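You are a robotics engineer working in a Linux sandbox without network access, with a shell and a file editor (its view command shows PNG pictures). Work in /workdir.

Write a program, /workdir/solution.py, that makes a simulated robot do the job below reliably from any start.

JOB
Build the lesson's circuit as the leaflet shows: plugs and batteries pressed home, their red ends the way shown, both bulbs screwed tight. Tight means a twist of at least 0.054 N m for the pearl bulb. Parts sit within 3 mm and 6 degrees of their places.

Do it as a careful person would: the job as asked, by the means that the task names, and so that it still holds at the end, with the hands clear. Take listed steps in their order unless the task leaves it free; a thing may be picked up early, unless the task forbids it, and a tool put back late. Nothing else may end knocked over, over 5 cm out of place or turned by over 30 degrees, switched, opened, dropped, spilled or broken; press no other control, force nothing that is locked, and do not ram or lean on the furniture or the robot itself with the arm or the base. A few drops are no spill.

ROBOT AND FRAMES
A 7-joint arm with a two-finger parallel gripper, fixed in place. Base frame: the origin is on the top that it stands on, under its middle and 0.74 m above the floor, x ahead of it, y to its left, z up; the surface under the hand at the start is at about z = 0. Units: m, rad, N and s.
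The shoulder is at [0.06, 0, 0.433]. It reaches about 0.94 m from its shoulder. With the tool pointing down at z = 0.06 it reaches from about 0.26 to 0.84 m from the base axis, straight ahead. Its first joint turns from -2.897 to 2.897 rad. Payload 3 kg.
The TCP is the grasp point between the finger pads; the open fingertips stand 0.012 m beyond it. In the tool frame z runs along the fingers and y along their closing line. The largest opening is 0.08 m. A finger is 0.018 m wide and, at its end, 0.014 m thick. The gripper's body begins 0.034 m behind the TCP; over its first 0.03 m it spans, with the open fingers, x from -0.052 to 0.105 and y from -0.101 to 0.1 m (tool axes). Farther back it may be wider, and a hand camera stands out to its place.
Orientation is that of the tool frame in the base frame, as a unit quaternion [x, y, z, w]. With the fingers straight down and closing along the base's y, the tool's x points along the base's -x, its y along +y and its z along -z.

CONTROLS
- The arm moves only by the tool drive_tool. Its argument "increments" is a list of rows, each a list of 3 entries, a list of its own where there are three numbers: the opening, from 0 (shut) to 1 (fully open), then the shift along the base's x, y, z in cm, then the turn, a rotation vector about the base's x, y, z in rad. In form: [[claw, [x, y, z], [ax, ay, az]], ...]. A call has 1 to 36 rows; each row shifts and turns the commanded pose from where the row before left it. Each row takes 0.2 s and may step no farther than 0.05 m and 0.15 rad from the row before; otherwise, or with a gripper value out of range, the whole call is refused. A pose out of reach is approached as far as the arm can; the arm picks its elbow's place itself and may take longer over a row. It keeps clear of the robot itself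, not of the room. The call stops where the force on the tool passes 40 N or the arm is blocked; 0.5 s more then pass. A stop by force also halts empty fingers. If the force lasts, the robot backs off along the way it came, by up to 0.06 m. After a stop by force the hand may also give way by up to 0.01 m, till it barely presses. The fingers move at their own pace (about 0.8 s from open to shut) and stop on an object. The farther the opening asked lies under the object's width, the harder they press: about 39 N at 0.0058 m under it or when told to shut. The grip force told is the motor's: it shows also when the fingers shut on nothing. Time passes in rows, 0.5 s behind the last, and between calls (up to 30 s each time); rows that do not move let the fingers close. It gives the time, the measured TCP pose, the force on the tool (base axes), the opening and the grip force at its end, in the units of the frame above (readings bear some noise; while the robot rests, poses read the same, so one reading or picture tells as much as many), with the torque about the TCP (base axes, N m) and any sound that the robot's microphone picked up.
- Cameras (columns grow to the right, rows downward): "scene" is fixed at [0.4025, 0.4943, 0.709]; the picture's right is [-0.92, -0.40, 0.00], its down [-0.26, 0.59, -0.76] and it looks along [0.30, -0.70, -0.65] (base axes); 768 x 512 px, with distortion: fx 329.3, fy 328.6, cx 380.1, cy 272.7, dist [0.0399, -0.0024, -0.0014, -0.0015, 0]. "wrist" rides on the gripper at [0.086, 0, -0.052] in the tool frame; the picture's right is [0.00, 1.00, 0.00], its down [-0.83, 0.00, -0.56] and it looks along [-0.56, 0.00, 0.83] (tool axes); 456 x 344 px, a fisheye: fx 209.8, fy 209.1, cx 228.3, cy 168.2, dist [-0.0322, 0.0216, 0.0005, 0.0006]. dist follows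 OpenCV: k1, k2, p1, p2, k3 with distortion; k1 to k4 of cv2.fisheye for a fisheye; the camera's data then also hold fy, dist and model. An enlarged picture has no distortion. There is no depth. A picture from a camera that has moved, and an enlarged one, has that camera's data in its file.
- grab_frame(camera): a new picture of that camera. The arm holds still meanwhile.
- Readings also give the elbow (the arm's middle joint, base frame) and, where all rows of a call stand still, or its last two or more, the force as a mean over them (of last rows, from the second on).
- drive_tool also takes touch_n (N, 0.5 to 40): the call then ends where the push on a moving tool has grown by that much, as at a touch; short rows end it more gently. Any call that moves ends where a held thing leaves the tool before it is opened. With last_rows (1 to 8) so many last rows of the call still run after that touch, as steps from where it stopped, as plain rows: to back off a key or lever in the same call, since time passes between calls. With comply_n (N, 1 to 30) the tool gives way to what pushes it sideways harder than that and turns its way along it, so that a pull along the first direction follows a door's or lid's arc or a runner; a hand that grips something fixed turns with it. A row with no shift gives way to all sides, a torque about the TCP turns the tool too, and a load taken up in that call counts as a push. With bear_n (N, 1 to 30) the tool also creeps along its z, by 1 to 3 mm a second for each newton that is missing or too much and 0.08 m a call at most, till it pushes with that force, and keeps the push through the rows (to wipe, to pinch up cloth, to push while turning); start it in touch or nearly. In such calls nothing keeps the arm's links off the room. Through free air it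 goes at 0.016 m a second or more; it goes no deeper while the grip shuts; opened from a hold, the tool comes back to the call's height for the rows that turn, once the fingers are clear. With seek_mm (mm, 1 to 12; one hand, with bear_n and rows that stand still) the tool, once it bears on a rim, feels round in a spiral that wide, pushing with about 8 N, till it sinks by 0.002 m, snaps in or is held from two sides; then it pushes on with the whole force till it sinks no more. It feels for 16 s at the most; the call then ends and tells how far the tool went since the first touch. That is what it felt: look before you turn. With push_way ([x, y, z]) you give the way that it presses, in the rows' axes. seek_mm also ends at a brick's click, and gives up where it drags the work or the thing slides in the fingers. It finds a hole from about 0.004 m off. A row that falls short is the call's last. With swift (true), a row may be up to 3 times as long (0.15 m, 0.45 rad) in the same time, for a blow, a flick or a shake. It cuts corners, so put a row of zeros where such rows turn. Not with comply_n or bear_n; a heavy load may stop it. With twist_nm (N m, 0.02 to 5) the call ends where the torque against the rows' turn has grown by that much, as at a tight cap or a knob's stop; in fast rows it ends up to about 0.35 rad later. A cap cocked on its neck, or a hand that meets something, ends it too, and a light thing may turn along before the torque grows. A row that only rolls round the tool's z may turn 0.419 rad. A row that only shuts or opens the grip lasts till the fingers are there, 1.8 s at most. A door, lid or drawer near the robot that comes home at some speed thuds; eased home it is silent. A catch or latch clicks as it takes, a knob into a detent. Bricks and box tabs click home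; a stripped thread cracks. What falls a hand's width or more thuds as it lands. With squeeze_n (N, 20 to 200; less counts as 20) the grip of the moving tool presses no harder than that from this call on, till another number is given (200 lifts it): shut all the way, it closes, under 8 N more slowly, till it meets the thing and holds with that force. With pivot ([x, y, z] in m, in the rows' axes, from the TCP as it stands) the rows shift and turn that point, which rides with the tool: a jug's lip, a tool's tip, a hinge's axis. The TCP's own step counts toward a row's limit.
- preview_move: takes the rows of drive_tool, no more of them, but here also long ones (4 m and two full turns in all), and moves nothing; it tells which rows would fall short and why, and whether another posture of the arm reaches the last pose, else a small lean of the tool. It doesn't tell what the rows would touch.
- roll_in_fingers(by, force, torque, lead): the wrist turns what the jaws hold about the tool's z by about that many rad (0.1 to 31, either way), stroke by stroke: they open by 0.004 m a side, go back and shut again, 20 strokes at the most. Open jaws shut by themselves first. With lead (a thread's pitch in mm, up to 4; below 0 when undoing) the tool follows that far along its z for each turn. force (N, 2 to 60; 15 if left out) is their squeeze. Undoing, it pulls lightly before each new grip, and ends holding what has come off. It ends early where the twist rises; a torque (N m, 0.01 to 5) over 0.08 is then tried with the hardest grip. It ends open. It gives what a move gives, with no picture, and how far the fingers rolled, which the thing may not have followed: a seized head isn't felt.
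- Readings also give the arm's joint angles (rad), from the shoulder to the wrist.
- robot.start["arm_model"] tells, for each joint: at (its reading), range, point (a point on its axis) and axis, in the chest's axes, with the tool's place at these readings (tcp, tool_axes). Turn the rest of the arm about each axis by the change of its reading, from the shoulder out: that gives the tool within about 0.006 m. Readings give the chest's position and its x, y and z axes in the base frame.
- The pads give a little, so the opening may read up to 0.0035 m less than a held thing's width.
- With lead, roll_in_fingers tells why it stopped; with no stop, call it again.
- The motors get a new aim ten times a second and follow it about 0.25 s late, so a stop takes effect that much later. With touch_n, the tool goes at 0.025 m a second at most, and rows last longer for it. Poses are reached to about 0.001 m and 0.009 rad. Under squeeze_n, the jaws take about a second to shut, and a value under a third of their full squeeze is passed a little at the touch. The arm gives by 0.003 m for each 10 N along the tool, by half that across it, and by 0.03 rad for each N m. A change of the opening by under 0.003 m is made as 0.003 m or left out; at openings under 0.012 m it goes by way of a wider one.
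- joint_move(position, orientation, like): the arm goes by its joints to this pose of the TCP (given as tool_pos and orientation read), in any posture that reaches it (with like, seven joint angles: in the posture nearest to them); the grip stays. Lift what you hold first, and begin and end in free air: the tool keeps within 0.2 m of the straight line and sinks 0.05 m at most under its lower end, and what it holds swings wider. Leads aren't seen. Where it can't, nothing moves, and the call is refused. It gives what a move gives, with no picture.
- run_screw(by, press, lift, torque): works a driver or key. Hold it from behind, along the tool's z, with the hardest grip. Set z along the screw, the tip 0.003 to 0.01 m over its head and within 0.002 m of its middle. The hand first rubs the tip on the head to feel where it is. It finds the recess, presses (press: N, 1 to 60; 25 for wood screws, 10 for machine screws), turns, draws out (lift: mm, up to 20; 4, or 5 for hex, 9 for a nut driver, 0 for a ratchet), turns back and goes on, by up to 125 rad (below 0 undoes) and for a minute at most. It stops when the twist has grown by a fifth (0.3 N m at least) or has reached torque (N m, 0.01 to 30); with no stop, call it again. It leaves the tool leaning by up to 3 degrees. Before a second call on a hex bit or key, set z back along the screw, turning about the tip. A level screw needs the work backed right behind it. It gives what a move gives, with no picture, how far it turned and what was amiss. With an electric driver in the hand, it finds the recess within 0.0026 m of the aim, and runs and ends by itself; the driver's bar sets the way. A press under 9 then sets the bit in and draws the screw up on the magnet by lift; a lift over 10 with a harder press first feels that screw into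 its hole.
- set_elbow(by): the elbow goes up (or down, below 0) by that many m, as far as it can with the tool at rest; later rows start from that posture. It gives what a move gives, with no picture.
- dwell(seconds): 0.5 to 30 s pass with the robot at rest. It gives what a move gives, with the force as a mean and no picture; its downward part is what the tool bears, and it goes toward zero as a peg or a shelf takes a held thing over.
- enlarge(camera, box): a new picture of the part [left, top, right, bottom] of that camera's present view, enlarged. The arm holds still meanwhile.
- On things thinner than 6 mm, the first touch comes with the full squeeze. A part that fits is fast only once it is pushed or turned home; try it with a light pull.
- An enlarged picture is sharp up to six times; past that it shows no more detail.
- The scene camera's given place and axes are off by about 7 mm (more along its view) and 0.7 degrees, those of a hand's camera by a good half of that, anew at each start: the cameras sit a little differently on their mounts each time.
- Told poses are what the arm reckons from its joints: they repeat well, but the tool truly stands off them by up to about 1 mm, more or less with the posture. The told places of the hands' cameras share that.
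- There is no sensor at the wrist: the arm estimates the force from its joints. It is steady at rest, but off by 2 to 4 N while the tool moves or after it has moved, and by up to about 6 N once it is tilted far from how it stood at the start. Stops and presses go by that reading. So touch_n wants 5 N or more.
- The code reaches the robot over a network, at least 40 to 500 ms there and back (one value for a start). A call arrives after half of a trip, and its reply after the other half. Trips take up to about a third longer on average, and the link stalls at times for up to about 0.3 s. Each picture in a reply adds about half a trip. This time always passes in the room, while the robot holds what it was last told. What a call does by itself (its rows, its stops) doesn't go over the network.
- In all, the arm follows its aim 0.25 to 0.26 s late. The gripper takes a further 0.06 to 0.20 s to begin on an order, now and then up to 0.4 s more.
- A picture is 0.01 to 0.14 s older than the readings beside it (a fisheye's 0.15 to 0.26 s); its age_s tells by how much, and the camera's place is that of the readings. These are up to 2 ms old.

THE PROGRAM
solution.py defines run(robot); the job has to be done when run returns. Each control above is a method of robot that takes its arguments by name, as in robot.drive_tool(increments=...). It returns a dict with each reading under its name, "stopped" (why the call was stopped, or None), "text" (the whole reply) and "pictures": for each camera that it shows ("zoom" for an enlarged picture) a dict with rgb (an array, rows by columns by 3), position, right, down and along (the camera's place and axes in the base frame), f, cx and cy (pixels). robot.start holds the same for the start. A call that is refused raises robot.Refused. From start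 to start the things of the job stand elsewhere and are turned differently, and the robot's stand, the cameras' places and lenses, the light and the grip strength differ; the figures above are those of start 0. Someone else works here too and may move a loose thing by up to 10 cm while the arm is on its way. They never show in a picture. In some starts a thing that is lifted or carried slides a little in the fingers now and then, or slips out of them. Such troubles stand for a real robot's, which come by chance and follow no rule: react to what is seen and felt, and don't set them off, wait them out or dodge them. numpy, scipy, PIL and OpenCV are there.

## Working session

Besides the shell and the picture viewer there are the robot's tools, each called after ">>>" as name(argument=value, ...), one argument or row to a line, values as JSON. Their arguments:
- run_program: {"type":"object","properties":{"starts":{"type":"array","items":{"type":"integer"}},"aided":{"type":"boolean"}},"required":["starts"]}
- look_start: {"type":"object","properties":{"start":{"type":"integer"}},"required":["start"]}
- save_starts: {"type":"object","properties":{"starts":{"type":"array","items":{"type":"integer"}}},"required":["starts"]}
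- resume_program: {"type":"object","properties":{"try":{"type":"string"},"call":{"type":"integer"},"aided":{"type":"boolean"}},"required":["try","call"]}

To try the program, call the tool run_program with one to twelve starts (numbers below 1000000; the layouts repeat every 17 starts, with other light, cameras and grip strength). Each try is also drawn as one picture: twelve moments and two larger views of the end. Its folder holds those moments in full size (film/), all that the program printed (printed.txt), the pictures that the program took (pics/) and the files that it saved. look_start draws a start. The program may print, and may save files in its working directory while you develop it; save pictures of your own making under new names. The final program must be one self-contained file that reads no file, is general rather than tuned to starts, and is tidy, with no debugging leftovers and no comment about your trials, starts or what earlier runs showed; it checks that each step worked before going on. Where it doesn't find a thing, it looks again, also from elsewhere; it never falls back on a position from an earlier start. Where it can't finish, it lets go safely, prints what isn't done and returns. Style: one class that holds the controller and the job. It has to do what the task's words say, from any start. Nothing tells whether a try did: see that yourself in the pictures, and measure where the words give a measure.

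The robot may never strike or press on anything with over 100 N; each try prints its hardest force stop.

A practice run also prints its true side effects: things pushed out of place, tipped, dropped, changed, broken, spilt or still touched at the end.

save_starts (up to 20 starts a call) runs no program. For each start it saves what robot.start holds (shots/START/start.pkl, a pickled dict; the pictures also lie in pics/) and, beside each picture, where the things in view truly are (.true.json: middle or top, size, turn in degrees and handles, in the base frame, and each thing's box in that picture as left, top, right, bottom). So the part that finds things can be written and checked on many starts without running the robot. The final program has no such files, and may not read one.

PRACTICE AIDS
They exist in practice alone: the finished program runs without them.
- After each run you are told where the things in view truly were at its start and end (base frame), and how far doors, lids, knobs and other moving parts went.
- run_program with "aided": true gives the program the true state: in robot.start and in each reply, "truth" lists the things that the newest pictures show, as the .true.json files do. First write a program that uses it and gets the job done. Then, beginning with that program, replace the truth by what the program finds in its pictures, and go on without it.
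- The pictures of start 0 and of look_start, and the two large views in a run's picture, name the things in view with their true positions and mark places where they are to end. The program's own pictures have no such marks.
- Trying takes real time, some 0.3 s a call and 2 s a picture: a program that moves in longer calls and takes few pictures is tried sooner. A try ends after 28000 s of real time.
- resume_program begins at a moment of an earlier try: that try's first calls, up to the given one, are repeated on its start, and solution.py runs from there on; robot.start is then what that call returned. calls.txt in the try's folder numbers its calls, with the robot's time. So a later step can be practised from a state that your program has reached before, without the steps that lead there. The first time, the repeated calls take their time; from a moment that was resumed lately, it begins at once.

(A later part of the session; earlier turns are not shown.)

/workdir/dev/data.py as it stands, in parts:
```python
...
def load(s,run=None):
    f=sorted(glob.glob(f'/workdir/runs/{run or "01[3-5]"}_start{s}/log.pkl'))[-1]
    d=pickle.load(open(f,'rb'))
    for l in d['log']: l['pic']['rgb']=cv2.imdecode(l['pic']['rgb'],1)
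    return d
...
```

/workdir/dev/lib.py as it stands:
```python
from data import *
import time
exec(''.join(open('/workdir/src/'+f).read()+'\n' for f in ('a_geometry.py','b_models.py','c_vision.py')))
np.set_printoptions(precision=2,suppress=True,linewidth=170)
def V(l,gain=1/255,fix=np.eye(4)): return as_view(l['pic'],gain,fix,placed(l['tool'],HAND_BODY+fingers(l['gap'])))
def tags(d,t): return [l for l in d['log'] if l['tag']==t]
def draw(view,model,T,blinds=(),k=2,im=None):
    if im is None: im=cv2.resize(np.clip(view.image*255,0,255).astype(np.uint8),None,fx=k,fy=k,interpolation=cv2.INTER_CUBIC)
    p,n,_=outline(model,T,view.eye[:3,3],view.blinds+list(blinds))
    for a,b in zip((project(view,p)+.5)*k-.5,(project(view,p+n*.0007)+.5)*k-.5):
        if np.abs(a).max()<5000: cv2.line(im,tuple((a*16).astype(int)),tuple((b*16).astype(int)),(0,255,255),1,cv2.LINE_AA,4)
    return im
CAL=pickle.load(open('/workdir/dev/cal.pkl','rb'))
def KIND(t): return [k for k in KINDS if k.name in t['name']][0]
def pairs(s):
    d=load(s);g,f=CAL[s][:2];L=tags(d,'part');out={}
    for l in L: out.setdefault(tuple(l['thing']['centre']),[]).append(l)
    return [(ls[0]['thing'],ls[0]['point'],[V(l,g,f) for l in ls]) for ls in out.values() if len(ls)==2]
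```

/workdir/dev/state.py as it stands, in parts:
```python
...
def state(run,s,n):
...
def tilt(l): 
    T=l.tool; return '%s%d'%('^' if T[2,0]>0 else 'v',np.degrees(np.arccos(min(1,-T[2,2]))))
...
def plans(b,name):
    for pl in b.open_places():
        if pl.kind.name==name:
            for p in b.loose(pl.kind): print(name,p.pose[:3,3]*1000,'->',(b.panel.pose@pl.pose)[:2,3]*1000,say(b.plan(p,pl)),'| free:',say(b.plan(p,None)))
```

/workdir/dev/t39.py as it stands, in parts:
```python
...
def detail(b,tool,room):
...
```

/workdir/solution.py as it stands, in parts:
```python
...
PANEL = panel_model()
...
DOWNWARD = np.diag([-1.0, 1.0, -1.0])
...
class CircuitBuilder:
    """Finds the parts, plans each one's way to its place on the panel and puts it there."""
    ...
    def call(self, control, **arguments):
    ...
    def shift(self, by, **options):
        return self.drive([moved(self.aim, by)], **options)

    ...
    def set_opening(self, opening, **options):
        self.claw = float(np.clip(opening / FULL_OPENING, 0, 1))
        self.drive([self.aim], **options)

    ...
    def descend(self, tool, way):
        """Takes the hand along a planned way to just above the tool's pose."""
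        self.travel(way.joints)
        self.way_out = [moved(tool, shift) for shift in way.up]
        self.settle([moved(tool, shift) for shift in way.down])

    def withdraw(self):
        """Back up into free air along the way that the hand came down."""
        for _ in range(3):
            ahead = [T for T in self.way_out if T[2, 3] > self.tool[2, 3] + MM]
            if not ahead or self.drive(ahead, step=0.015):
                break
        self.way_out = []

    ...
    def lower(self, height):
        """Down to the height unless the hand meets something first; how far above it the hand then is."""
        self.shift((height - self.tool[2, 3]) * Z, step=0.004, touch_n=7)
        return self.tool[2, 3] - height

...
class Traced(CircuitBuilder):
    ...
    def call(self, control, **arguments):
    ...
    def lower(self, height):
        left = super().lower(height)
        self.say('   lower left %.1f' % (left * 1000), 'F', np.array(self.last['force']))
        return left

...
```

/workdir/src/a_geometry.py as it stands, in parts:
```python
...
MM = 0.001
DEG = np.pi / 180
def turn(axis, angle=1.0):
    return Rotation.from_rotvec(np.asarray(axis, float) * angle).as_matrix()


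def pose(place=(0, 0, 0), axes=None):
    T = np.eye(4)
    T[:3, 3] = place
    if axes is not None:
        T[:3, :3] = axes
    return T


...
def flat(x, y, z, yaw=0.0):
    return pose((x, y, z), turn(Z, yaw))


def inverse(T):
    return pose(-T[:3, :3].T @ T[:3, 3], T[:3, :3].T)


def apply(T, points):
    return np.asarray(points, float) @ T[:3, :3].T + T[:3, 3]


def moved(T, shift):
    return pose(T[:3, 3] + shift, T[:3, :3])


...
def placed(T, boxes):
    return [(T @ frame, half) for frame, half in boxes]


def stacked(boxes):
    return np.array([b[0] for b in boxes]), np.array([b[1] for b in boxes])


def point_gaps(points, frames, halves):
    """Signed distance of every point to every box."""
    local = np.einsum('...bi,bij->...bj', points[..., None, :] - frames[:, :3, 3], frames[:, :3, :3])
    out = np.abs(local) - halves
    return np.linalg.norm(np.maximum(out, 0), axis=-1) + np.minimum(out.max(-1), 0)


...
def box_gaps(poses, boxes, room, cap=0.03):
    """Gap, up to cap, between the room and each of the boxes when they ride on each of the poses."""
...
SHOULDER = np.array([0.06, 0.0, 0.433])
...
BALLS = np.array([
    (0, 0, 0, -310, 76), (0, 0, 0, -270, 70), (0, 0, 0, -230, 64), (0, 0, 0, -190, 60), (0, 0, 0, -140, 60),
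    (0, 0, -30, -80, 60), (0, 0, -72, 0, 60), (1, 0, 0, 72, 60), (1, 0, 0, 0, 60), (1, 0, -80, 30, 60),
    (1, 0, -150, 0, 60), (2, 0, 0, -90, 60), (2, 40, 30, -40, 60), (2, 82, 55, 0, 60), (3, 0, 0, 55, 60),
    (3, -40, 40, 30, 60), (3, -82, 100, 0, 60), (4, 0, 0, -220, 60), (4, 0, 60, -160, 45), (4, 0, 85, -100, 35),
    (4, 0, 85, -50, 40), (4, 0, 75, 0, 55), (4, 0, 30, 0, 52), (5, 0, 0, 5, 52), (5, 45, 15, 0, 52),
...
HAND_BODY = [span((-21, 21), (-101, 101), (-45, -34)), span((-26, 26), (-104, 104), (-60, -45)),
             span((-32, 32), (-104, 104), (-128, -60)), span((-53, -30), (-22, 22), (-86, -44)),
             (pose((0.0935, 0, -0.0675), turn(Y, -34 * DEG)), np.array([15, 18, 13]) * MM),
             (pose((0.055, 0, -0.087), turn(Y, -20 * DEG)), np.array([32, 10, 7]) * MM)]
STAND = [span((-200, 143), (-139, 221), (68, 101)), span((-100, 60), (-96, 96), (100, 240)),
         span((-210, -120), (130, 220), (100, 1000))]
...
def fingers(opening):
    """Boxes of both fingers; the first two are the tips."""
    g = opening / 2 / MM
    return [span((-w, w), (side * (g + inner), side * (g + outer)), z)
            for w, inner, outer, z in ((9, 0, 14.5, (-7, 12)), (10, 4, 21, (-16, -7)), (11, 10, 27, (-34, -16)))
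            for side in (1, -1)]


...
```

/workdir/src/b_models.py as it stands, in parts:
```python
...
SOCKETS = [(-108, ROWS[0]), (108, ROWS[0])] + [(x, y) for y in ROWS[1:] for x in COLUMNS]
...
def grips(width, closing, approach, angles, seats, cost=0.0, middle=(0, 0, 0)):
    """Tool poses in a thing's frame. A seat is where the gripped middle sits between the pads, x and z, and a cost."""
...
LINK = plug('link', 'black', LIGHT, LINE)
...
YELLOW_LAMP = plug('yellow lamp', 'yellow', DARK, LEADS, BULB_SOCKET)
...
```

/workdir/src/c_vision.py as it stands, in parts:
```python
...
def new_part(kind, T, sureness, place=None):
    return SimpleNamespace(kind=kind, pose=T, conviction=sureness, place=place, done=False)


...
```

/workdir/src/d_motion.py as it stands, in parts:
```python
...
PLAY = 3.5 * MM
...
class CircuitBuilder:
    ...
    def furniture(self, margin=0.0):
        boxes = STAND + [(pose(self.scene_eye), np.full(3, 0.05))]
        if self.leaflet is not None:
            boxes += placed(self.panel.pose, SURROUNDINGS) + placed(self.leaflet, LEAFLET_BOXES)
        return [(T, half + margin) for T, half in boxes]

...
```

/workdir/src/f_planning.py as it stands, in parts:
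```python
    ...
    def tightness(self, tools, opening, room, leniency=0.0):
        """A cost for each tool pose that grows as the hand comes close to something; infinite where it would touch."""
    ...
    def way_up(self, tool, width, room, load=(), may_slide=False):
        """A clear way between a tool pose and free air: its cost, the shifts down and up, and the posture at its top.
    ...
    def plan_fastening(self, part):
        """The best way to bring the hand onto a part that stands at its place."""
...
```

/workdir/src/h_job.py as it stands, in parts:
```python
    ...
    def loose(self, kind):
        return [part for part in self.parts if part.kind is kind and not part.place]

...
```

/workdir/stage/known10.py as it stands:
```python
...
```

```bash
cd /workdir/dev && cat > t40.py <<'E'
from state import *
rows=[r for r in pickle.load(open('reachrows.pkl','rb')) if 'meet' in r[3]]
print(len(rows), rows[0][:2])
HB=HAND_BODY+fingers(.08)
hb=stacked(HB)
Ts=np.array([r[2] for r in rows]); inv=np.linalg.inv(Ts)
plate=np.array([box_gaps([T],HB,stacked(STAND[:1]),.1).min() for T in Ts])
B=np.c_[BALLS[:5,1:4]*MM+SHOULDER,BALLS[:5,4]*MM]
c=np.c_[B[:,:3],np.ones(5)]
g=point_gaps(np.einsum('nij,kj->nki',inv,c)[...,:3],*hb)-B[:,3,None]
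for n in range(len(Ts)):
    box=g[n].min(0).argmin(); ball=g[n].min(1).argmin()
    bear=np.degrees(np.arctan2(Ts[n,1,3],Ts[n,0,3]-.06))
    if box==3 and abs(bear)<40: print('box',box,'ball',ball,'gap %.0f'%(g[n].min()*1000),'plate %.0f'%(plate[n]*1000),'bear %.0f'%bear,(Ts[n,:3,3]*1000).round(),Ts[n,:3,2].round(2),Ts[n,:3,0].round(2))
E
python t40.py | head -70; cat ../stage/known10.py | head -20; ls ../stage
```

```text
251 (np.float64(0.03537225589208064), 'the arm would meet the p [206.56  31.95 135.  ] wrist   122 0,9     hand    35 1,6     stand    61 0,6     wst   160 9,0     q4 2.90 ')
box 3 ball 1 gap 31 plate 40 bear 6 [205.  16. 135.] [-0.14 -0.   -0.99] [ 0.96  0.22 -0.14]
box 3 ball 1 gap 28 plate 27 bear -16 [200. -40. 135.] [-0.12  0.07 -0.99] [ 0.71 -0.69 -0.13]
box 3 ball 0 gap 26 plate 32 bear 6 [207.  16.  90.] [-0.14 -0.   -0.99] [ 0.96  0.22 -0.14]
box 3 ball 0 gap 31 plate 23 bear -7 [181. -14.  90.] [-0.55  0.01 -0.83] [ 0.83 -0.02 -0.55]
box 3 ball 0 gap 11 plate 14 bear -7 [166. -13.  50.] [-0.55  0.01 -0.83] [ 0.83 -0.02 -0.55]
box 3 ball 0 gap 19 plate 12 bear -9 [187. -19.  50.] [-0.43 -0.02 -0.9 ] [ 0.86  0.3  -0.41]
box 3 ball 0 gap 11 plate 9 bear 14 [155.  24.  50.] [-0.69 -0.03 -0.72] [ 0.72 -0.06 -0.69]
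box 3 ball 0 gap 20 plate 8 bear -16 [200. -39.  90.] [-0.12  0.07 -0.99] [ 0.71 -0.69 -0.13]
box 3 ball 0 gap 23 plate 8 bear -9 [184. -19.  20.] [-0.43 -0.02 -0.9 ] [ 0.86  0.3  -0.41]
box 3 ball 0 gap 20 plate 7 bear 6 [200.  15.  50.] [-0.14 -0.   -0.99] [ 0.96  0.22 -0.14]
box 3 ball 0 gap 11 plate 6 bear 0 [148.   1.  50.] [-0.76 -0.07 -0.65] [ 0.65 -0.03 -0.76]
box 3 ball 0 gap 33 plate 6 bear 18 [173.  37.  90.] [-0.63 -0.04 -0.78] [ 0.76  0.21 -0.62]
box 3 ball 0 gap 20 plate 5 bear -7 [168. -13.  20.] [-0.55  0.01 -0.83] [ 0.83 -0.02 -0.55]
box 3 ball 0 gap 21 plate 4 bear 6 [197.  15.  20.] [-0.14 -0.   -0.99] [ 0.96  0.22 -0.14]
box 3 ball 0 gap 20 plate 4 bear 3 [141.   4.  20.] [-0.84  0.13 -0.53] [ 0.54  0.04 -0.84]
box 3 ball 0 gap 17 plate 4 bear -1 [144.  -1.  20.] [-0.8  -0.05 -0.59] [ 0.59 -0.15 -0.79]
box 3 ball 0 gap 17 plate 4 bear 14 [155.  24.  20.] [-0.69 -0.03 -0.72] [ 0.72 -0.06 -0.69]
box 3 ball 0 gap 14 plate 3 bear 3 [142.   4.  50.] [-0.84  0.13 -0.53] [ 0.54  0.04 -0.84]
box 3 ball 0 gap 54 plate 3 bear -36 [164. -75.  20.] [-0.62  0.45 -0.64] [ 0.74  0.09 -0.66]
box 3 ball 0 gap 20 plate 3 bear -1 [153.  -1.  50.] [-0.8  -0.05 -0.59] [ 0.59 -0.15 -0.79]
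box 3 ball 0 gap 24 plate 3 bear 18 [163.  33.  20.] [-0.63 -0.04 -0.78] [ 0.76  0.21 -0.62]
box 3 ball 0 gap 17 plate 3 bear 0 [148.   1.  20.] [-0.76 -0.07 -0.65] [ 0.65 -0.03 -0.76]
box 3 ball 0 gap 21 plate 3 bear -3 [151.  -4.  20.] [-0.75 -0.25 -0.62] [ 0.63  0.03 -0.78]
box 3 ball 0 gap 38 plate 2 bear 33 [155.  63.  50.] [-0.8  -0.2  -0.57] [ 0.56  0.14 -0.82]
box 3 ball 0 gap 14 plate 2 bear 18 [160.  32.  50.] [-0.63 -0.04 -0.78] [ 0.76  0.21 -0.62]
box 3 ball 0 gap 34 plate 28 bear 1 [193.   2.  90.] [-0.48  0.06 -0.88] [ 0.87  0.21 -0.46]
box 3 ball 0 gap 20 plate 5 bear 1 [176.   2.  20.] [-0.48  0.06 -0.88] [ 0.87  0.21 -0.46]
box 3 ball 0 gap 62 plate 0 bear -27 [204. -74.  50.] [-0.46  0.29 -0.84] [ 0.4  -0.77 -0.49]
box 3 ball 0 gap 32 plate -0 bear 33 [145.  56.  20.] [-0.8  -0.2  -0.57] [ 0.56  0.14 -0.82]
box 3 ball 0 gap 14 plate -1 bear -3 [151.  -4.  50.] [-0.75 -0.25 -0.62] [ 0.63  0.03 -0.78]
box 3 ball 0 gap 10 plate 13 bear 1 [174.   2.  50.] [-0.48  0.06 -0.88] [ 0.87  0.21 -0.46]
box 3 ball 0 gap 44 plate -2 bear -16 [223. -46.  50.] [-0.12  0.07 -0.99] [ 0.71 -0.69 -0.13]
box 3 ball 0 gap 32 plate -2 bear -5 [204. -12.  50.] [-0.32  0.21 -0.92] [ 0.74 -0.54 -0.39]
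box 3 ball 0 gap 63 plate -3 bear 14 [217.  38.  50.] [-0.37 -0.58 -0.72] [ 0.52  0.52 -0.68]
box 3 ball 0 gap 41 plate -3 bear -27 [155. -49.  20.] [-0.65  0.49 -0.58] [ 0.57 -0.18 -0.8 ]
box 3 ball 1 gap 83 plate 76 bear 1 [236.   3. 135.] [-0.48  0.06 -0.88] [ 0.87  0.21 -0.46]
box 3 ball 0 gap 96 plate -3 bear 35 [202. 100.  20.] [-0.59 -0.46 -0.66] [ 0.25  0.68 -0.69]
box 3 ball 0 gap 73 plate -4 bear -38 [ 198. -106.   50.] [-0.31  0.46 -0.83] [ 0.35 -0.76 -0.55]
box 3 ball 0 gap 75 plate -5 bear -27 [211. -78.  20.] [-0.46  0.29 -0.84] [ 0.4  -0.77 -0.49]
box 3 ball 0 gap 38 plate -5 bear -5 [204. -12.  20.] [-0.32  0.21 -0.92] [ 0.74 -0.54 -0.39]
box 3 ball 0 gap 49 plate -6 bear -27 [167. -55.  50.] [-0.65  0.49 -0.58] [ 0.57 -0.18 -0.8 ]
box 3 ball 0 gap 60 plate -8 bear 14 [210.  36.  20.] [-0.37 -0.58 -0.72] [ 0.52  0.52 -0.68]
box 3 ball 0 gap 65 plate -8 bear -24 [199. -62.  50.] [-0.52  0.5  -0.69] [ 0.45 -0.53 -0.72]
box 3 ball 0 gap 48 plate -9 bear -16 [223. -46.  20.] [-0.12  0.07 -0.99] [ 0.71 -0.69 -0.13]
box 3 ball 0 gap 67 plate -10 bear -38 [ 190. -100.   20.] [-0.31  0.46 -0.83] [ 0.35 -0.76 -0.55]
box 3 ball 0 gap 62 plate -10 bear -24 [193. -59.  20.] [-0.52  0.5  -0.69] [ 0.45 -0.53 -0.72]
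box 3 ball 0 gap 25 plate 17 bear -9 [189. -19.  90.] [-0.43 -0.02 -0.9 ] [ 0.86  0.3  -0.41]
PANEL_T=np.array([[-0.1133, 0.99356, 0.0, 0.26485], [-0.99356, -0.1133, 0.0, 0.10049], [0.0, 0.0, 1.0, 0.0], [0.0, 0.0, 0.0, 1.0]])
LEAF_T=np.array([[-0.03533, 0.99938, -0.0001, 0.42608], [-0.99938, -0.03533, -8e-05, 0.10893], [-8e-05, 0.0001, 1.0, 4e-05], [0.0, 0.0, 0.0, 1.0]])
data_head.py
data_tail.py
exp_jam.py
exp_reach.py
exp_seek.py
known10.py
old_motion.py
trace.py
```

```bash
cd /workdir/dev && python t35.py | cut -c1-200 | head -60; cat ../stage/exp_reach.py
```

```text
115
box 0 18 [13.16 14.4  23.26 28.28 31.54]
box 1 5 [12.27 13.81 16.85 23.82 24.06]
box 2 4 [15.29 16.57 21.84 26.3  27.23]
box 3 13 [10.47 11.05 25.34 32.74 34.22]
box 4 47 [ 8.61 13.41 22.12 28.96 32.55]
box 6 11 [11.44 13.98 22.44 27.73 35.37]
box 7 17 [13.7  16.92 26.5  34.94 35.48]
[ 56.07  72.34  63.7   45.04  56.83 190.64 164.34 185.61 245.   293.68]
box 0 10 [16.24 17.34 23.85 26.22 28.91]
box 1 10 [18.49 21.07 23.57 29.16 36.73]
box 2 8 [12.95 13.06 20.26 22.19 22.45]
box 3 15 [17.88 22.55 26.96 32.05 34.52]
box 4 48 [14.85 19.83 25.04 28.01 33.93]
box 6 9 [18.96 22.81 25.43 30.61 32.99]
box 7 15 [23.98 24.09 29.2  32.58 39.72]
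socket False 0  | old [-22. -22. -22. -16.] new [ -9. -13. -19. -19.] plate -11 nq 54 | old [-22. -22. -21. -16.] new [-15. -17. -19. -19.] plate -7 nq 37
socket False 10  | old [ -9. -10. -12.  -6.] new [ 3.  1. -3. -8.] plate -7 nq 68 | old [ -9. -10.  -8.  -4.] new [ 2.  0. -3. -6.] plate 3 nq 66
socket False 20  | old [ 1. -0. -0.  5.] new [18. 16.  8.  2.] plate 0 nq 85 | old [ 4.  3.  7. 11.] new [18. 16.  9.  8.] plate 12 nq 78
socket False 25  | old [ 6.  5.  6. 11.] new [25. 22. 13.  8.] plate 4 nq 81 | old [11. 10. 14. 18.] new [25. 22. 15. 15.] plate 17 nq 74
socket False 30  | old [12. 11. 12. 17.] new [31. 27. 18. 15.] plate 9 nq 73 | old [18. 18. 22. 25.] new [31. 28. 22. 23.] plate 18 nq 64
socket False 35  | old [18. 18. 19. 23.] new [36. 32. 24. 21.] plate 12 nq 67 | old [25. 25. 29. 29.] new [37. 35. 30. 30.] plate 19 nq 61
socket False 40  | old [25. 24. 25. 23.] new [41. 38. 30. 28.] plate 12 nq 39 | old [32. 33. 36. 30.] new [44. 42. 37. 37.] plate 21 nq 37
socket False 50  | old [37. 37. 34. 24.] new [52. 50. 43. 41.] plate 13 nq 39 | old [47. 47. 40. 33.] new [59. 56. 52. 48.] plate 23 nq 41
socket False 60  | old [50. 47. 35. 25.] new [65. 62. 56. 44.] plate 14 nq 42 | old [57. 53. 43. 35.] new [73. 71. 66. 51.] plate 25 nq 44
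socket True 0  | old [-59. -59. -58. -53.] new [-32. -38. -52. -55.] plate -10 nq 37 | old [-59. -59. -53. -51.] new [-42. -47. -55. -54.] plate -7 nq 23
socket True 10  | old [-56. -54. -51. -44.] new [-37. -42. -54. -47.] plate -2 nq 65 | old [-51. -48. -47. -44.] new [-46. -50. -50. -40.] plate 3 nq 52
socket True 20  | old [-40. -39. -36. -32.] new [-38. -40. -39. -31.] plate 8 nq 98 | old [-35. -35. -30. -26.] new [-37. -37. -32. -22.] plate 12 nq 89
socket True 25  | old [-32. -30. -27. -23.] new [-32. -32. -30. -22.] plate 11 nq 96 | old [-25. -24. -20. -16.] new [-27. -26. -23. -12.] plate 17 nq 80
socket True 30  | old [-23. -21. -18. -13.] new [-22. -22. -21. -12.] plate 11 nq 80 | old [-13. -13. -10.  -6.] new [-16. -15. -13.  -2.] plate 18 nq 66
socket True 35  | old [-14. -11. -10.  -4.] new [-12. -12. -12.  -3.] plate 12 nq 73 | old [-3. -2. -0.  4.] new [-5. -5. -3.  8.] plate 19 nq 66
socket True 40  | old [-4. -2. -0.  5.] new [-2. -2. -3.  7.] plate 12 nq 54 | old [ 7.  7. 10. 14.] new [ 6.  5.  7. 19.] plate 21 nq 51
socket True 50  | old [15. 18. 19. 24.] new [17. 16. 17. 26.] plate 13 nq 52 | old [28. 28. 31. 33.] new [26. 26. 28. 39.] plate 23 nq 56
socket True 60  | old [35. 37. 35. 25.] new [36. 35. 36. 44.] plate 14 nq 58 | old [48. 49. 43. 35.] new [47. 46. 49. 51.] plate 25 nq 60
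lamp False 0  | old [-16. -16. -16. -12.] new [ -2.  -5. -12. -12.] plate -16 nq 62 | old [-16. -16. -16. -10.] new [ -8. -10. -12. -12.] plate -2 nq 47
lamp False 10  | old [-2. -3. -6.  1.] new [10.  8.  4. -1.] plate -9 nq 79 | old [-2. -3. -2.  3.] new [9. 8. 4. 0.] plate 4 nq 70
lamp False 20  | old [ 9.  7.  6. 12.] new [26. 24. 16.  9.] plate -1 nq 96 | old [11. 10. 12. 17.] new [26. 24. 16. 14.] plate 12 nq 93
lamp False 25  | old [14. 13. 12. 18.] new [33. 30. 21. 15.] plate 5 nq 84 | old [18. 17. 20. 24.] new [33. 30. 23. 22.] plate 17 nq 72
lamp False 30  | old [20. 19. 19. 24.] new [39. 35. 26. 22.] plate 11 nq 76 | old [25. 25. 27. 32.] new [39. 36. 30. 29.] plate 22 nq 68
lamp False 35  | old [26. 25. 25. 30.] new [44. 40. 32. 28.] plate 17 nq 61 | old [32. 32. 35. 39.] new [45. 43. 37. 36.] plate 28 nq 53
lamp False 40  | old [32. 31. 32. 35.] new [49. 46. 38. 34.] plate 21 nq 35 | old [40. 39. 42. 41.] new [52. 50. 44. 44.] plate 30 nq 37
lamp False 50  | old [45. 44. 45. 35.] new [61. 58. 51. 48.] plate 22 nq 37 | old [54. 54. 51. 43.] new [67. 64. 59. 58.] plate 33 nq 39
lamp False 60  | old [58. 57. 46. 36.] new [73. 71. 64. 55.] plate 23 nq 40 | old [67. 64. 54. 46.] new [82. 79. 74. 62.] plate 35 nq 41
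lamp True 0  | old [-66. -72. -66. -65.] new [-29. -34. -53. -69.] plate -11 nq 55 | old [-75. -71. -63. -58.] new [-40. -46. -65. -63.] plate 2 nq 39
lamp True 10  | old [-59. -56. -54. -45.] new [-35. -41. -56. -48.] plate 5 nq 67 | old [-52. -49. -50. -46.] new [-45. -50. -53. -40.] plate 16 nq 58
lamp True 20  | old [-38. -36. -34. -30.] new [-34. -36. -37. -29.] plate 19 nq 110 | old [-31. -32. -27. -23.] new [-33. -34. -29. -19.] plate 25 nq 98
lamp True 25  | old [-28. -27. -24. -19.] new [-27. -28. -26. -20.] plate 21 nq 100 | old [-20. -20. -16. -12.] new [-23. -22. -19.  -9.] plate 26 nq 84
lamp True 30  | old [-19. -17. -14.  -8.] new [-17. -18. -16. -10.] plate 21 nq 85 | old [-10.  -8.  -6.  -1.] new [-11. -10.  -9.   2.] plate 28 nq 65
lamp True 35  | old [-9. -8. -5.  1.] new [-6. -7. -7.  0.] plate 21 nq 64 | old [1. 3. 4. 9.] new [ 1.  1.  2. 12.] plate 29 nq 63
lamp True 40  | old [ 0.  2.  5. 11.] new [ 4.  4.  2. 10.] plate 21 nq 46 | old [12. 13. 15. 20.] new [12. 11. 12. 23.] plate 30 nq 46
lamp True 50  | old [20. 22. 25. 30.] new [24. 22. 22. 30.] plate 22 nq 54 | old [33. 34. 36. 41.] new [32. 32. 34. 43.] plate 33 nq 57
lamp True 60  | old [40. 42. 45. 36.] new [43. 42. 42. 49.] plate 23 nq 58 | old [53. 55. 54. 46.] new [54. 53. 55. 62.] plate 35 nq 60
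import pickle
np.set_printoptions(precision=2, suppress=True, linewidth=200)
def run(robot):
    b=CircuitBuilder(robot)
    b.panel=SimpleNamespace(kind=PANEL,pose=PANEL_T); b.boards=[b.panel]; b.leaflet=LEAF_T
    out=[]
    rng=np.random.default_rng(1)
    for k in range(70):
        bearing=rng.uniform(-80,110)*DEG if k%2 else rng.uniform(-20,20)*DEG
        tilt=rng.uniform(0,60)*DEG; yaw=rng.choice([0,np.pi,np.pi/2,-np.pi/2],p=[.35,.35,.15,.15])+rng.normal(0,.25)
        R=turn(Z,bearing+rng.normal(0,.3))@turn(Y,tilt)@DOWNWARD@turn(Z,yaw)
        outward=turn(Z,bearing)@X
        base=np.array([.06,0,0])
        top=pose(base+.24*outward+.17*Z,R)
        q,c=b.best_posture(top,b.air(),.02)
        if q is None: continue
        try: b.travel(q)
        except Setback as e:
            out.append(dict(kind='refused',q=q,start=b.joints)); continue
        for z in (.02,.05,.09,.135):
            first=pose(base+.26*outward+z*Z,R)
            d=difference(first,b.tool)
            rows=[[1,(d[:3]*100).tolist(),d[3:].tolist()]]+[[1,(-.6*outward).tolist(),[0,0,0]]]*35
            r=robot.preview_move(increments=rows)
            out.append(dict(kind='preview',q=b.joints,first=first,step=-.006*outward,text=r['text']))
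    pickle.dump(out,open('reach.pkl','wb'))
    print(len(out),sum(o['kind']=='refused' for o in out))
    for o in out[:6]: print(o.get('text'))
```

```bash
cd /workdir && ls -la pics | head -70; ls runs/017_start10 runs/017_start10/film; tail -30 runs/017_start10/trace.txt | cut -c1-200
```

```text
total 10612
drwxr-xr-x  2 agent agent    4096 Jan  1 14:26 .
drwxr-xr-x 10 agent agent    4096 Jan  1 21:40 ..
-rw-r--r--  1 agent agent  367015 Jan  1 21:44 a.png
-rw-r--r--  1 agent agent 1621570 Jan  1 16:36 b.png
-rw-r--r--  1 agent agent 3110357 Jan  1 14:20 sheet0.png
-rw-r--r--  1 agent agent 3033742 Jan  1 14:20 sheet1.png
-rw-r--r--  1 agent agent 2717260 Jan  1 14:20 sheet2.png
runs/017_start10:
calls.txt
film
film.png
log.pkl
pics
printed.txt
solution.py
trace.txt

runs/017_start10/film:
00_0s.png
01_75s.png
02_168s.png
03_335s.png
04_661s.png
05_910s.png
06_1251s.png
07_1711s.png
08_2351s.png
09_2750s.png
10_3228s.png
11_3635s.png
[1557 3460s] PUT patch v0 at [215.1 452.6  39.7] arm 0.1
[1561 3477s]    lower left 0.6 F [-0.8  1.2  2.9]
[1566 3485s] !! truth link plug [0.215, 0.446, 0.033] tilt 90 yaw 0.0
[1570 3492s] inspect [-345.8  -89.7] [('link', [216.2, 453.2, 32.8], [-0.0, 1.0, 0.0], 3.6)] lead 0.00
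[1570 3492s] PICK link w54 ^14 at [216.2 455.7  41.9] arm 0.0 
[1574 3512s]    confirm agree 0.71 n 111 moved [ 0.1 -0.1 -0.1  1.4 -0.4  1. ]
[1576 3517s]    lower left 0.2 F [-2.7  0.2  0.7]
[1580 3523s]    held agree 0.75 gap 53.2 change [-0.2 -0.6 -0.4 -2.1 -7.1 -0.2]
[1580 3523s] PUT patch v4 at [214.7 452.5  46. ] arm 0.0
[1583 3537s]    lower left 0.6 F [-0.7  2.8  4.3]
[1592 3551s] inspect [-345.3  -89.7] [('link', [210.9, 456.9, 32.8], [0.0, -1.0, 0.0], 4.2)] lead 0.00
[1592 3551s] PICK link w54 v39 at [205.  462.9  42.7] arm 0.4 
[1596 3570s]    confirm agree 0.84 n 131 moved [ 1.  -0.7 -0.   2.2  1.3 -4.1]
[1598 3575s]    lower left 0.1 F [-0.6  1.   1.1]
[1602 3580s]    held agree 0.96 gap 53.0 change [-0.3 -0.  -0.2 -2.3 -0.6  1.7]
[1602 3580s] PUT entry ^50 at [178.3  21.8  51.7] arm 2.7
[1608 3600s]       drive_tool z 103.5 F [-2.4 -0.1 -0.1] gap 53.0 None  
Trying again: the hand did not get where it was sent.
[1608 3600s] PUT entry ^50 at [178.3  21.8  51.7] arm 2.4
[1611 3612s]       drive_tool z 104.4 F [-0.4  0.4  1.1] gap 53.0 None  
Giving up: the hand did not get where it was sent.
[1617 3624s]       drive_tool z 50.8 F [-0.6  0.9  1.9] gap 53.0 stopped in row 10: the force on the tool changed by as much   
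[1617 3624s]    lower left 18.8 F [-0.6  0.9  1.9]
[1625 3634s] inspect [-284.9   30.9] [('link', [318.0, 379.9, 32.8], [0.0, -1.0, -0.0], 5.2)] lead 0.00
Not done: the link of step 4.
Not done: the bulb of step 5.
Not done: the bulb of step 5.
Not done: the battery of step 6.
Not done: the battery of step 6.
END calls 1625 pics 283 clock 3634 cpu 944 open 5
```

View /workdir/runs/017_start10/film/11_3635s.png

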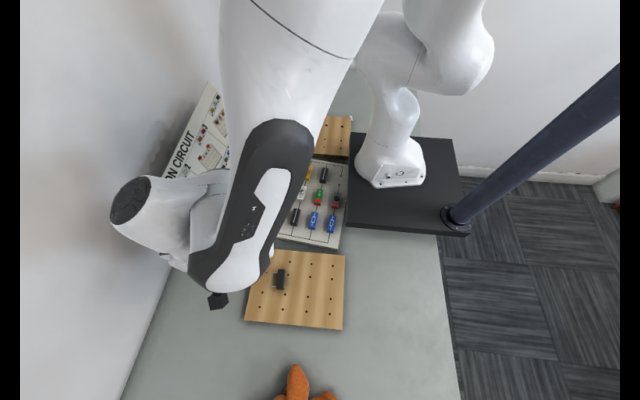

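View /workdir/start0/pics/000_scene.png

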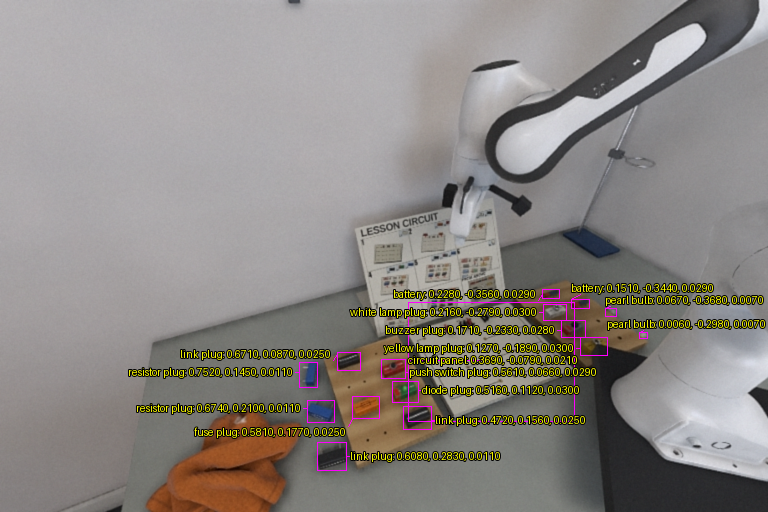

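```bash
cd /workdir && sed -i 's/(0, 0, 0, -310, 76)/(0, 0, 0, -310, 66)/' src/a_geometry.py && cd dev && cat > t41.py <<'E'
from t39 import *
def handgap(tool):
    B=np.c_[BALLS[:5,1:4]*MM+SHOULDER,BALLS[:5,4]*MM]
    return (point_gaps(apply(inverse(tool),B[:,:3]),*stacked(HAND_BODY+fingers(.08)[:2])).min(1)-B[:,3]).min()*1000
def table(b,part,T,lift):
    room=b.room(part); out=[]
    for psi in (0,-20,20):
        closing=turn(Z,psi*DEG)@X
        w=54 if psi==0 else 56.5
        fam=grips(w,closing,-Z,range(-60,61,5),[(x,z,0) for x in (-6,0,6) for z in (9.5,13,16)])
        keys=list(itertools.product(range(-60,61,5),(1,-1),[(x,z) for x in (-6,0,6) for z in (9.5,13,16)]))
        tools=T@fam.tools
        ti=b.tightness(tools,fam.width+2*PLAY,room)
        for k in np.nonzero(np.isfinite(ti))[0]:
            g=[handgap(moved(tools[k],h*Z)) for h in (0,lift,.03)]
            if min(g[:2])>20: out.append((ti[k],psi,keys[k],tools[k],g,fam.width))
    out.sort(key=lambda o:o[0]+3*np.exp((29-min(o[4]))/8))
    for ti,psi,key,tool,g,w in out[:14]:
        print('psi',psi,key,'^' if tool[2,0]>0 else 'v','tight %.1f'%ti,'hand',np.round(g),'way %.1f'%b.way_up(tool,w,room).cost,detail(b,tool,room))
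b=state(17,2,631); part=b.loose(YELLOW_LAMP)[0]; table(b,part,part.pose,.018); print()
b=state(17,9,699); part=b.loose(YELLOW_LAMP)[0]; table(b,part,part.pose,.018); print()
b=state(17,10,913); part=b.loose(LINK)[0]; table(b,part,moved(b.panel.pose@b.places[10].pose,.007*Z),.012)
E
OMP_NUM_THREADS=1 python t41.py
```

```text
psi 0 (30, -1, (-6, 16)) v tight 0.1 hand [37. 36. 35.] way inf room 66 wrist 77 hand 37
psi 0 (30, -1, (-6, 13)) v tight 0.5 hand [36. 34. 34.] way inf room 63 wrist 76 hand 36
psi 0 (35, -1, (0, 16)) v tight 0.8 hand [38. 37. 35.] way 3.5 room 46 wrist 83 hand 38
psi 0 (35, -1, (6, 16)) v tight 0.3 hand [33. 33. 30.] way 4.7 room 65 wrist 49 hand 33
psi 0 (30, -1, (0, 16)) v tight 0.1 hand [31. 31. 29.] way inf room 69 wrist 72 hand 31
psi 0 (35, -1, (-6, 16)) v tight 2.6 hand [43. 42. 41.] way 2.7 room 60 wrist 37 hand 43
psi 0 (25, -1, (-6, 16)) v tight 0.3 hand [30. 29. 29.] way inf room 70 wrist 66 hand 30
psi 0 (35, -1, (0, 13)) v tight 1.8 hand [36. 36. 34.] way 3.8 room 59 wrist 82 hand 36
psi 0 (30, -1, (0, 13)) v tight 0.3 hand [30. 29. 28.] way inf room 66 wrist 70 hand 30
psi 0 (35, -1, (6, 13)) v tight 0.6 hand [31. 31. 29.] way inf room 63 wrist 23 hand 31
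psi 20 (35, -1, (-6, 16)) v tight 2.6 hand [39. 38. 37.] way 3.1 room 49 wrist 86 hand 39
psi 0 (25, -1, (-6, 13)) v tight 0.5 hand [30. 28. 28.] way inf room 67 wrist 64 hand 30
psi 20 (30, -1, (-6, 16)) v tight 1.7 hand [32. 31. 30.] way inf room 55 wrist 75 hand 32
psi 20 (35, -1, (0, 16)) v tight 2.0 hand [34. 33. 31.] way 4.4 room 57 wrist 81 hand 34

psi 0 (30, -1, (-6, 16)) v tight 0.1 hand [37. 36. 35.] way inf room 76 wrist 77 hand 37
psi 0 (30, -1, (-6, 13)) v tight 0.4 hand [36. 34. 34.] way 4.1 room 74 wrist 76 hand 36
psi 0 (35, -1, (0, 16)) v tight 0.7 hand [38. 38. 36.] way 3.6 room 80 wrist 83 hand 38
psi 0 (55, 1, (-6, 16)) ^ tight 0.8 hand [35. 36. 37.] way 1.8 room 46 wrist 121 hand 35
psi 0 (35, -1, (6, 16)) v tight 0.2 hand [33. 33. 30.] way 4.8 room 55 wrist 78 hand 33
psi 20 (55, 1, (-6, 16)) ^ tight 0.8 hand [32. 32. 34.] way 2.7 room 56 wrist 118 hand 32
psi 0 (35, -1, (-6, 16)) v tight 2.4 hand [43. 42. 41.] way 2.8 room 82 wrist 88 hand 43
psi 0 (30, -1, (0, 16)) v tight 0.1 hand [31. 31. 29.] way inf room 73 wrist 72 hand 31
psi 0 (55, 1, (-6, 13)) ^ tight 1.4 hand [33. 33. 35.] way 2.3 room 45 wrist 118 hand 33
psi 0 (35, -1, (0, 13)) v tight 1.7 hand [37. 36. 34.] way 3.9 room 77 wrist 56 hand 37
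psi 0 (25, -1, (-6, 16)) v tight 0.2 hand [31. 29. 29.] way inf room 70 wrist 66 hand 31
psi -20 (55, 1, (-6, 16)) ^ tight 0.8 hand [30. 30. 32.] way 3.1 room 46 wrist 92 hand 30
psi 20 (35, -1, (-6, 16)) v tight 2.4 hand [39. 38. 37.] way 3.2 room 60 wrist 60 hand 39
psi 0 (30, -1, (0, 13)) v tight 0.3 hand [30. 29. 28.] way inf room 71 wrist 71 hand 30

psi 20 (-25, 1, (-6, 16)) v tight 0.8 hand [28. 28. 25.] way inf room 61 wrist 65 hand 28
psi 20 (-30, 1, (0, 16)) v tight 1.9 hand [29. 29. 26.] way inf room 63 wrist 71 hand 29
psi 20 (-25, 1, (-6, 13)) v tight 1.2 hand [27. 26. 24.] way inf room 58 wrist 63 hand 27
psi 20 (-25, 1, (-6, 9.5)) v tight 1.9 hand [26. 25. 23.] way inf room 55 wrist 61 hand 26
psi 0 (-50, -1, (0, 16)) ^ tight 2.1 hand [23. 23. 26.] way inf room 38 wrist 109 hand 23
psi 0 (-55, -1, (-6, 16)) ^ tight 7.3 hand [29. 30. 35.] way 3.4 room 33 wrist 114 hand 29
psi 20 (-50, -1, (6, 16)) ^ tight 7.8 hand [31. 31. 33.] way 3.1 room 37 wrist 116 hand 31
psi 20 (-45, -1, (6, 16)) ^ tight 2.5 hand [21. 21. 23.] way inf room 47 wrist 107 hand 21
psi 0 (-50, -1, (0, 13)) ^ tight 2.8 hand [20. 21. 24.] way inf room 36 wrist 107 hand 20
psi 20 (-50, -1, (0, 16)) ^ tight 7.8 hand [27. 27. 30.] way inf room 42 wrist 112 hand 27
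psi 20 (-20, 1, (-6, 16)) v tight 2.7 hand [21. 21. 19.] way inf room 57 wrist 53 hand 21
psi 20 (-50, -1, (-6, 16)) ^ tight 7.8 hand [23. 24. 28.] way inf room 46 wrist 77 hand 23
psi -20 (-50, -1, (6, 16)) ^ tight 7.8 hand [22. 22. 25.] way inf room 41 wrist 66 hand 22
psi 0 (-25, 1, (-6, 16)) v tight 8.1 hand [23. 23. 20.] way inf room 73 wrist 62 hand 23
```

```bash
cd /workdir && python - <<'E'
import pickle
st=pickle.load(open('shots/0/start.pkl','rb'))
print([j['range'] for j in st['arm_model']['joints']])
E
cat > stage/exp_drag.py <<'E'
np.set_printoptions(precision=1, suppress=True, linewidth=200)
def run(robot):
    b=CircuitBuilder(robot)
    b.panel=SimpleNamespace(kind=PANEL,pose=PANEL_T); b.boards=[b.panel]; b.leaflet=LEAF_T
    tool=PANEL_T@pose((-.053,.06,.041),turn(Z,-np.pi/2)@DOWNWARD)
    way=b.way_up(tool,0,b.room())
    print(tool,way.cost)
    b.set_opening(0)
    b.descend(tool,way)
    b.lower(tool[2,3])
    for k in range(12):
        r=b.call('drive_tool',increments=[[0,[.25,0,0],[0,0,0]]]*1)
        print(np.array(r['tool_pos'])*1000,np.array(r['force']),r['stopped'])
        if abs(r['force'][0])>32: break
    b.aim=b.tool; b.shift(-.004*X); b.withdraw()
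E
cat src/*.py stage/known10.py stage/exp_drag.py > solution.py; python -c "compile(open('/workdir/solution.py').read(),'s','exec')"
```

```text
Traceback (most recent call last):
  File "<stdin>", line 3, in <module>
KeyError: 'joints'
```

>>> run_program(
  starts=[10],
  aided=true,
)

```text
start 10: the program ran to its end; ended at 30 s after 20 calls; force stops 0; side effects: none; picture: runs/023_start10/film.png
truly, at the start (base frame, m): circuit panel middle [0.264, 0.101, 0.021], turned -96.0 degrees; push switch plug middle [0.3, 0.344, 0.029], turned -90.0 degrees; fuse plug middle [0.229, 0.534, 0.011], turned -85.0 degrees; link plug middle [0.153, 0.533, 0.011], turned 3.0 degrees; white lamp plug middle [0.3, -0.144, 0.03], turned -90.0 degrees; yellow lamp plug middle [0.173, -0.144, 0.03], turned -90.0 degrees; resistor plug middle [0.173, 0.436, 0.025], turned -90.0 degrees; diode plug middle [0.236, 0.344, 0.03], turned -90.0 degrees; link plug middle [0.294, 0.53, 0.011], turned 178.0 degrees; resistor plug middle [0.363, 0.344, 0.025], turned -90.0 degrees; buzzer plug middle [0.236, -0.144, 0.028], turned -90.0 degrees; link plug middle [0.387, 0.533, 0.011], turned -21.0 degrees; pearl bulb middle [0.138, -0.3, 0.007], turned 30.0 degrees; battery middle [0.3, -0.236, 0.029], turned -90.0 degrees; battery middle [0.363, -0.19, 0.029], turned -90.0 degrees; circuit leaflet middle [0.524, 0.104, 0.133], turned -91.0 degrees
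truly, at the end (base frame, m): circuit panel middle [0.28, 0.101, 0.021], turned -99.0 degrees; push switch plug middle [0.3, 0.344, 0.029], turned -90.0 degrees; fuse plug middle [0.229, 0.534, 0.011], turned -85.0 degrees; link plug middle [0.153, 0.533, 0.011], turned 3.0 degrees; white lamp plug middle [0.3, -0.144, 0.03], turned -90.0 degrees; yellow lamp plug middle [0.173, -0.144, 0.03], turned -90.0 degrees; resistor plug middle [0.173, 0.436, 0.025], turned -90.0 degrees; diode plug middle [0.236, 0.344, 0.03], turned -90.0 degrees; link plug middle [0.294, 0.53, 0.011], turned 178.0 degrees; resistor plug middle [0.363, 0.344, 0.025], turned -90.0 degrees; buzzer plug middle [0.236, -0.144, 0.028], turned -90.0 degrees; link plug middle [0.387, 0.533, 0.011], turned -21.0 degrees; pearl bulb middle [0.138, -0.3, 0.007], turned 30.0 degrees; battery middle [0.3, -0.236, 0.029], turned -90.0 degrees; battery middle [0.363, -0.19, 0.029], turned -90.0 degrees; circuit leaflet middle [0.524, 0.104, 0.133], turned -91.0 degrees
[[ 1.  -0.1  0.   0.3]
 [-0.1 -1.   0.   0.1]
 [ 0.   0.  -1.   0. ]
 [ 0.   0.   0.   1. ]] 0.67306367004237
[332.6 146.6  41.5] [-0.5  1.   0.9] None
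[335.4 146.1  41.2] [-1.6  1.1  0. ] None
[337.6 146.5  41.2] [-2.1  1.5  0.5] None
[337.6 146.6  41.2] [-9.4 -0.6  1.6] None
[339.2 146.5  41.4] [-10.1   1.7   0.9] None
[341.6 146.7  41.7] [-9.9  1.7  1.3] None
[343.9 146.6  41.9] [-9.8  1.2  0.4] None
[346.3 146.8  41.1] [-10.8   2.2   1.1] None
[348.8 146.7  41.5] [-10.4   1.2   1.6] None
[351.5 146.8  41.7] [-11.4  -0.1   3. ] None
[353.5 146.8  42.1] [-11.8  -0.3   2.7] None
[356.2 147.   42. ] [-11.6  -0.6   4.3] None
```

```bash
cd /workdir && python - <<'E'
import pickle
st=pickle.load(open('shots/0/start.pkl','rb'))
print(str(st['arm_model'])[:1500])
E
cd dev && cat > t42.py <<'E'
from t39 import *
for d in (0,10,15,20,25,30):
    b=state(17,10,913); old=b.panel.pose.copy(); new=old@pose((0,d*MM,0))
    for p in b.parts:
        if p.place: p.pose=new@inverse(old)@p.pose
    b.panel.pose=new
    others=stacked(b.furniture()+[x for r in b.boards[1:] for x in placed(r.pose,r.kind.boxes)])
    print(d,'gap',box_gaps([new],PANEL.boxes[:1],others).min()*1000); plans(b,'link')
    pl=b.places[10]; p=new_part(LINK,moved(b.panel.pose@pl.pose,.006*Z),5,pl); b.parts.append(p)
    try: l=b.plan_fastening(p); print('   press',tilt(l),l.way.cost)
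    except Setback as e: print(e)
b=state(17,2,631); plans(b,'yellow lamp')
b=state(17,9,699); plans(b,'yellow lamp')
E
OMP_NUM_THREADS=1 python t42.py
```

```text
{'at': [0.07243, -0.25412, -0.33894, 2.57541, -0.11572, 0.80983, -0.17593], 'range': [[-2.86234, 2.86234], [-1.72788, 1.72788], [-2.86234, 2.86234], [0.10472, 3.03687], [-2.86234, 2.86234], [-0.57596, 3.12414], [-3.64774, 2.07694]], 'point': [[0.06, 0.0, 0.0], [0.06, 0.0, 0.0], [-0.0192, -0.0058, 0.3059], [0.0579, -0.0277, 0.3254], [0.3856, -0.0958, 0.1199], [0.3856, -0.0958, 0.1199], [0.4722, -0.1112, 0.0129]], 'axis': [[0.0, 0.0, 1.0], [-0.0724, 0.9974, 0.0], [-0.2506, -0.0182, 0.9679], [0.2528, 0.9639, 0.0836], [0.7128, -0.1271, -0.6897], [0.1756, 0.9845, 0.0], [-0.0001, 0.0, -1.0]], 'slides': [False, False, False, False, False, False, False], 'tcp': [0.4722, -0.1112, -0.0871], 'tool_axes': [[-1.0, 0.0006, 0.0001], [0.0006, 1.0, 0.0], [-0.0001, 0.0, -1.0]]}
0 gap 16.539171503548555
link [295.18 536.76  10.76] -> [168.44  22.92] None | free: 3.8 w54v0 pav0
the hand cannot get at the link
10 gap 17.640470976460875
link [295.18 536.76  10.76] -> [178.37  21.78] 15.7 w54v0 pav0 w54v39 en^50 | free: 3.8 w54v0 pav0
the hand cannot get at the link
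15 gap 12.883820881807413
link [295.18 536.76  10.76] -> [183.34  21.22] 14.4 w54v0 pav0 w54v39 en^50 | free: 3.8 w54v0 pav0
   press ^50 3.193590329311454
20 gap 7.899102765406193
link [295.18 536.76  10.76] -> [188.31  20.65] 13.7 w54v0 pav0 w54v39 en^50 | free: 3.8 w54v0 pav0
   press ^50 1.9682549973648125
25 gap 2.9143846490049166
link [295.18 536.76  10.76] -> [193.28  20.09] 13.0 w54v0 pav0 w54v44 en^45 | free: 3.8 w54v0 pav0
   press v24 3.6255141344754085
30 gap -2.06980840777915
link [295.18 536.76  10.76] -> [198.25  19.52] 11.8 w54v29 ra^59 w54v15 hov15 | free: 3.8 w54v0 pav0
   press v24 2.941520805441738
yellow lamp [172.22   4.84  32.18] -> [320.08 168.77] 11.3 w54v35 env34 | free: 9.7 w54v35 rav34
yellow lamp [172.49   5.14  32.19] -> [327.17 170.67] 11.3 w54v34 env34 | free: 9.6 w54v34 rav34
```

```bash
cd /workdir/dev && cat > t43.py <<'E'
from state import *
import json,glob
for s in range(17):
    T={}
    for f in glob.glob(f'/workdir/shots/{s}/pics/*.true.json'):
        d=json.load(open(f)); d=d['things'] if isinstance(d,dict) and 'things' in d else d
        for t in d: T.setdefault(t['name'],t)
    p=T.get('circuit panel'); l=T.get('circuit leaflet')
    if not p: print(s,list(T)); continue
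    P=flat(*p['centre'][:2],0,p['yaw']*DEG)
    so=apply(P,np.c_[np.array(SOCKETS)*MM,np.zeros(11)])
    r=np.hypot(so[:,0]-.06,so[:,1]); k=r.argmin()
    print(s,'panel',p['centre'][:2],p['yaw'],'nearest socket',k,so[k,:2]*1000,'r %.0f'%(r[k]*1000),'leaflet',l and (apply(inverse(P),l['centre'])[:2]*1000,l['yaw']-p['yaw']))
E
python t43.py
```

```text
0 panel [0.369, -0.079] -136.0 nearest socket 10 [245.26 -77.55] r 201 leaflet None
1 panel [0.334, 0.199] -93.0 nearest socket 10 [242.51 115.67] r 216 leaflet None
2 panel [0.293, 0.258] -91.0 nearest socket 10 [204.48 171.53] r 224 leaflet None
3 panel [0.302, 0.199] -96.0 nearest socket 10 [206.28 120.58] r 190 leaflet None
4 panel [0.32, 0.098] -91.0 nearest socket 10 [231.48  11.53] r 172 leaflet None
5 panel [0.306, -0.18] -136.0 nearest socket 10 [ 182.26 -178.55] r 216 leaflet None
6 panel [0.275, 0.298] -87.0 nearest socket 10 [192.72 205.57] r 245 leaflet (array([  3.66, 299.22]), -3.0)
7 panel [0.31, 0.206] -92.0 nearest socket 10 [219.98 121.09] r 201 leaflet None
8 panel [0.434, 0.006] -135.0 nearest socket 10 [310.26   5.29] r 250 leaflet (array([ 82.02, 265.87]), -1.0)
9 panel [0.294, 0.257] -88.0 nearest socket 10 [210.12 166.02] r 224 leaflet None
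10 panel [0.264, 0.101] -96.0 nearest socket 10 [168.28  22.58] r 111 leaflet (array([-30.16, 258.26]), 5.0)
11 panel [0.329, 0.195] -90.0 nearest socket 10 [242. 107.] r 211 leaflet None
12 panel [0.288, 0.249] -86.0 nearest socket 10 [207.35 155.15] r 214 leaflet None
13 panel [0.344, 0.21] -89.0 nearest socket 10 [258.55 120.5 ] r 232 leaflet None
14 panel [0.364, -0.08] -140.0 nearest socket 10 [240.67 -69.92] r 194 leaflet None
15 panel [0.373, -0.073] -135.0 nearest socket 10 [249.26 -73.71] r 203 leaflet (array([ 34.65, 266.58]), 1.0)
16 panel [0.338, 0.293] -92.0 nearest socket 10 [247.98 208.09] r 280 leaflet None
```

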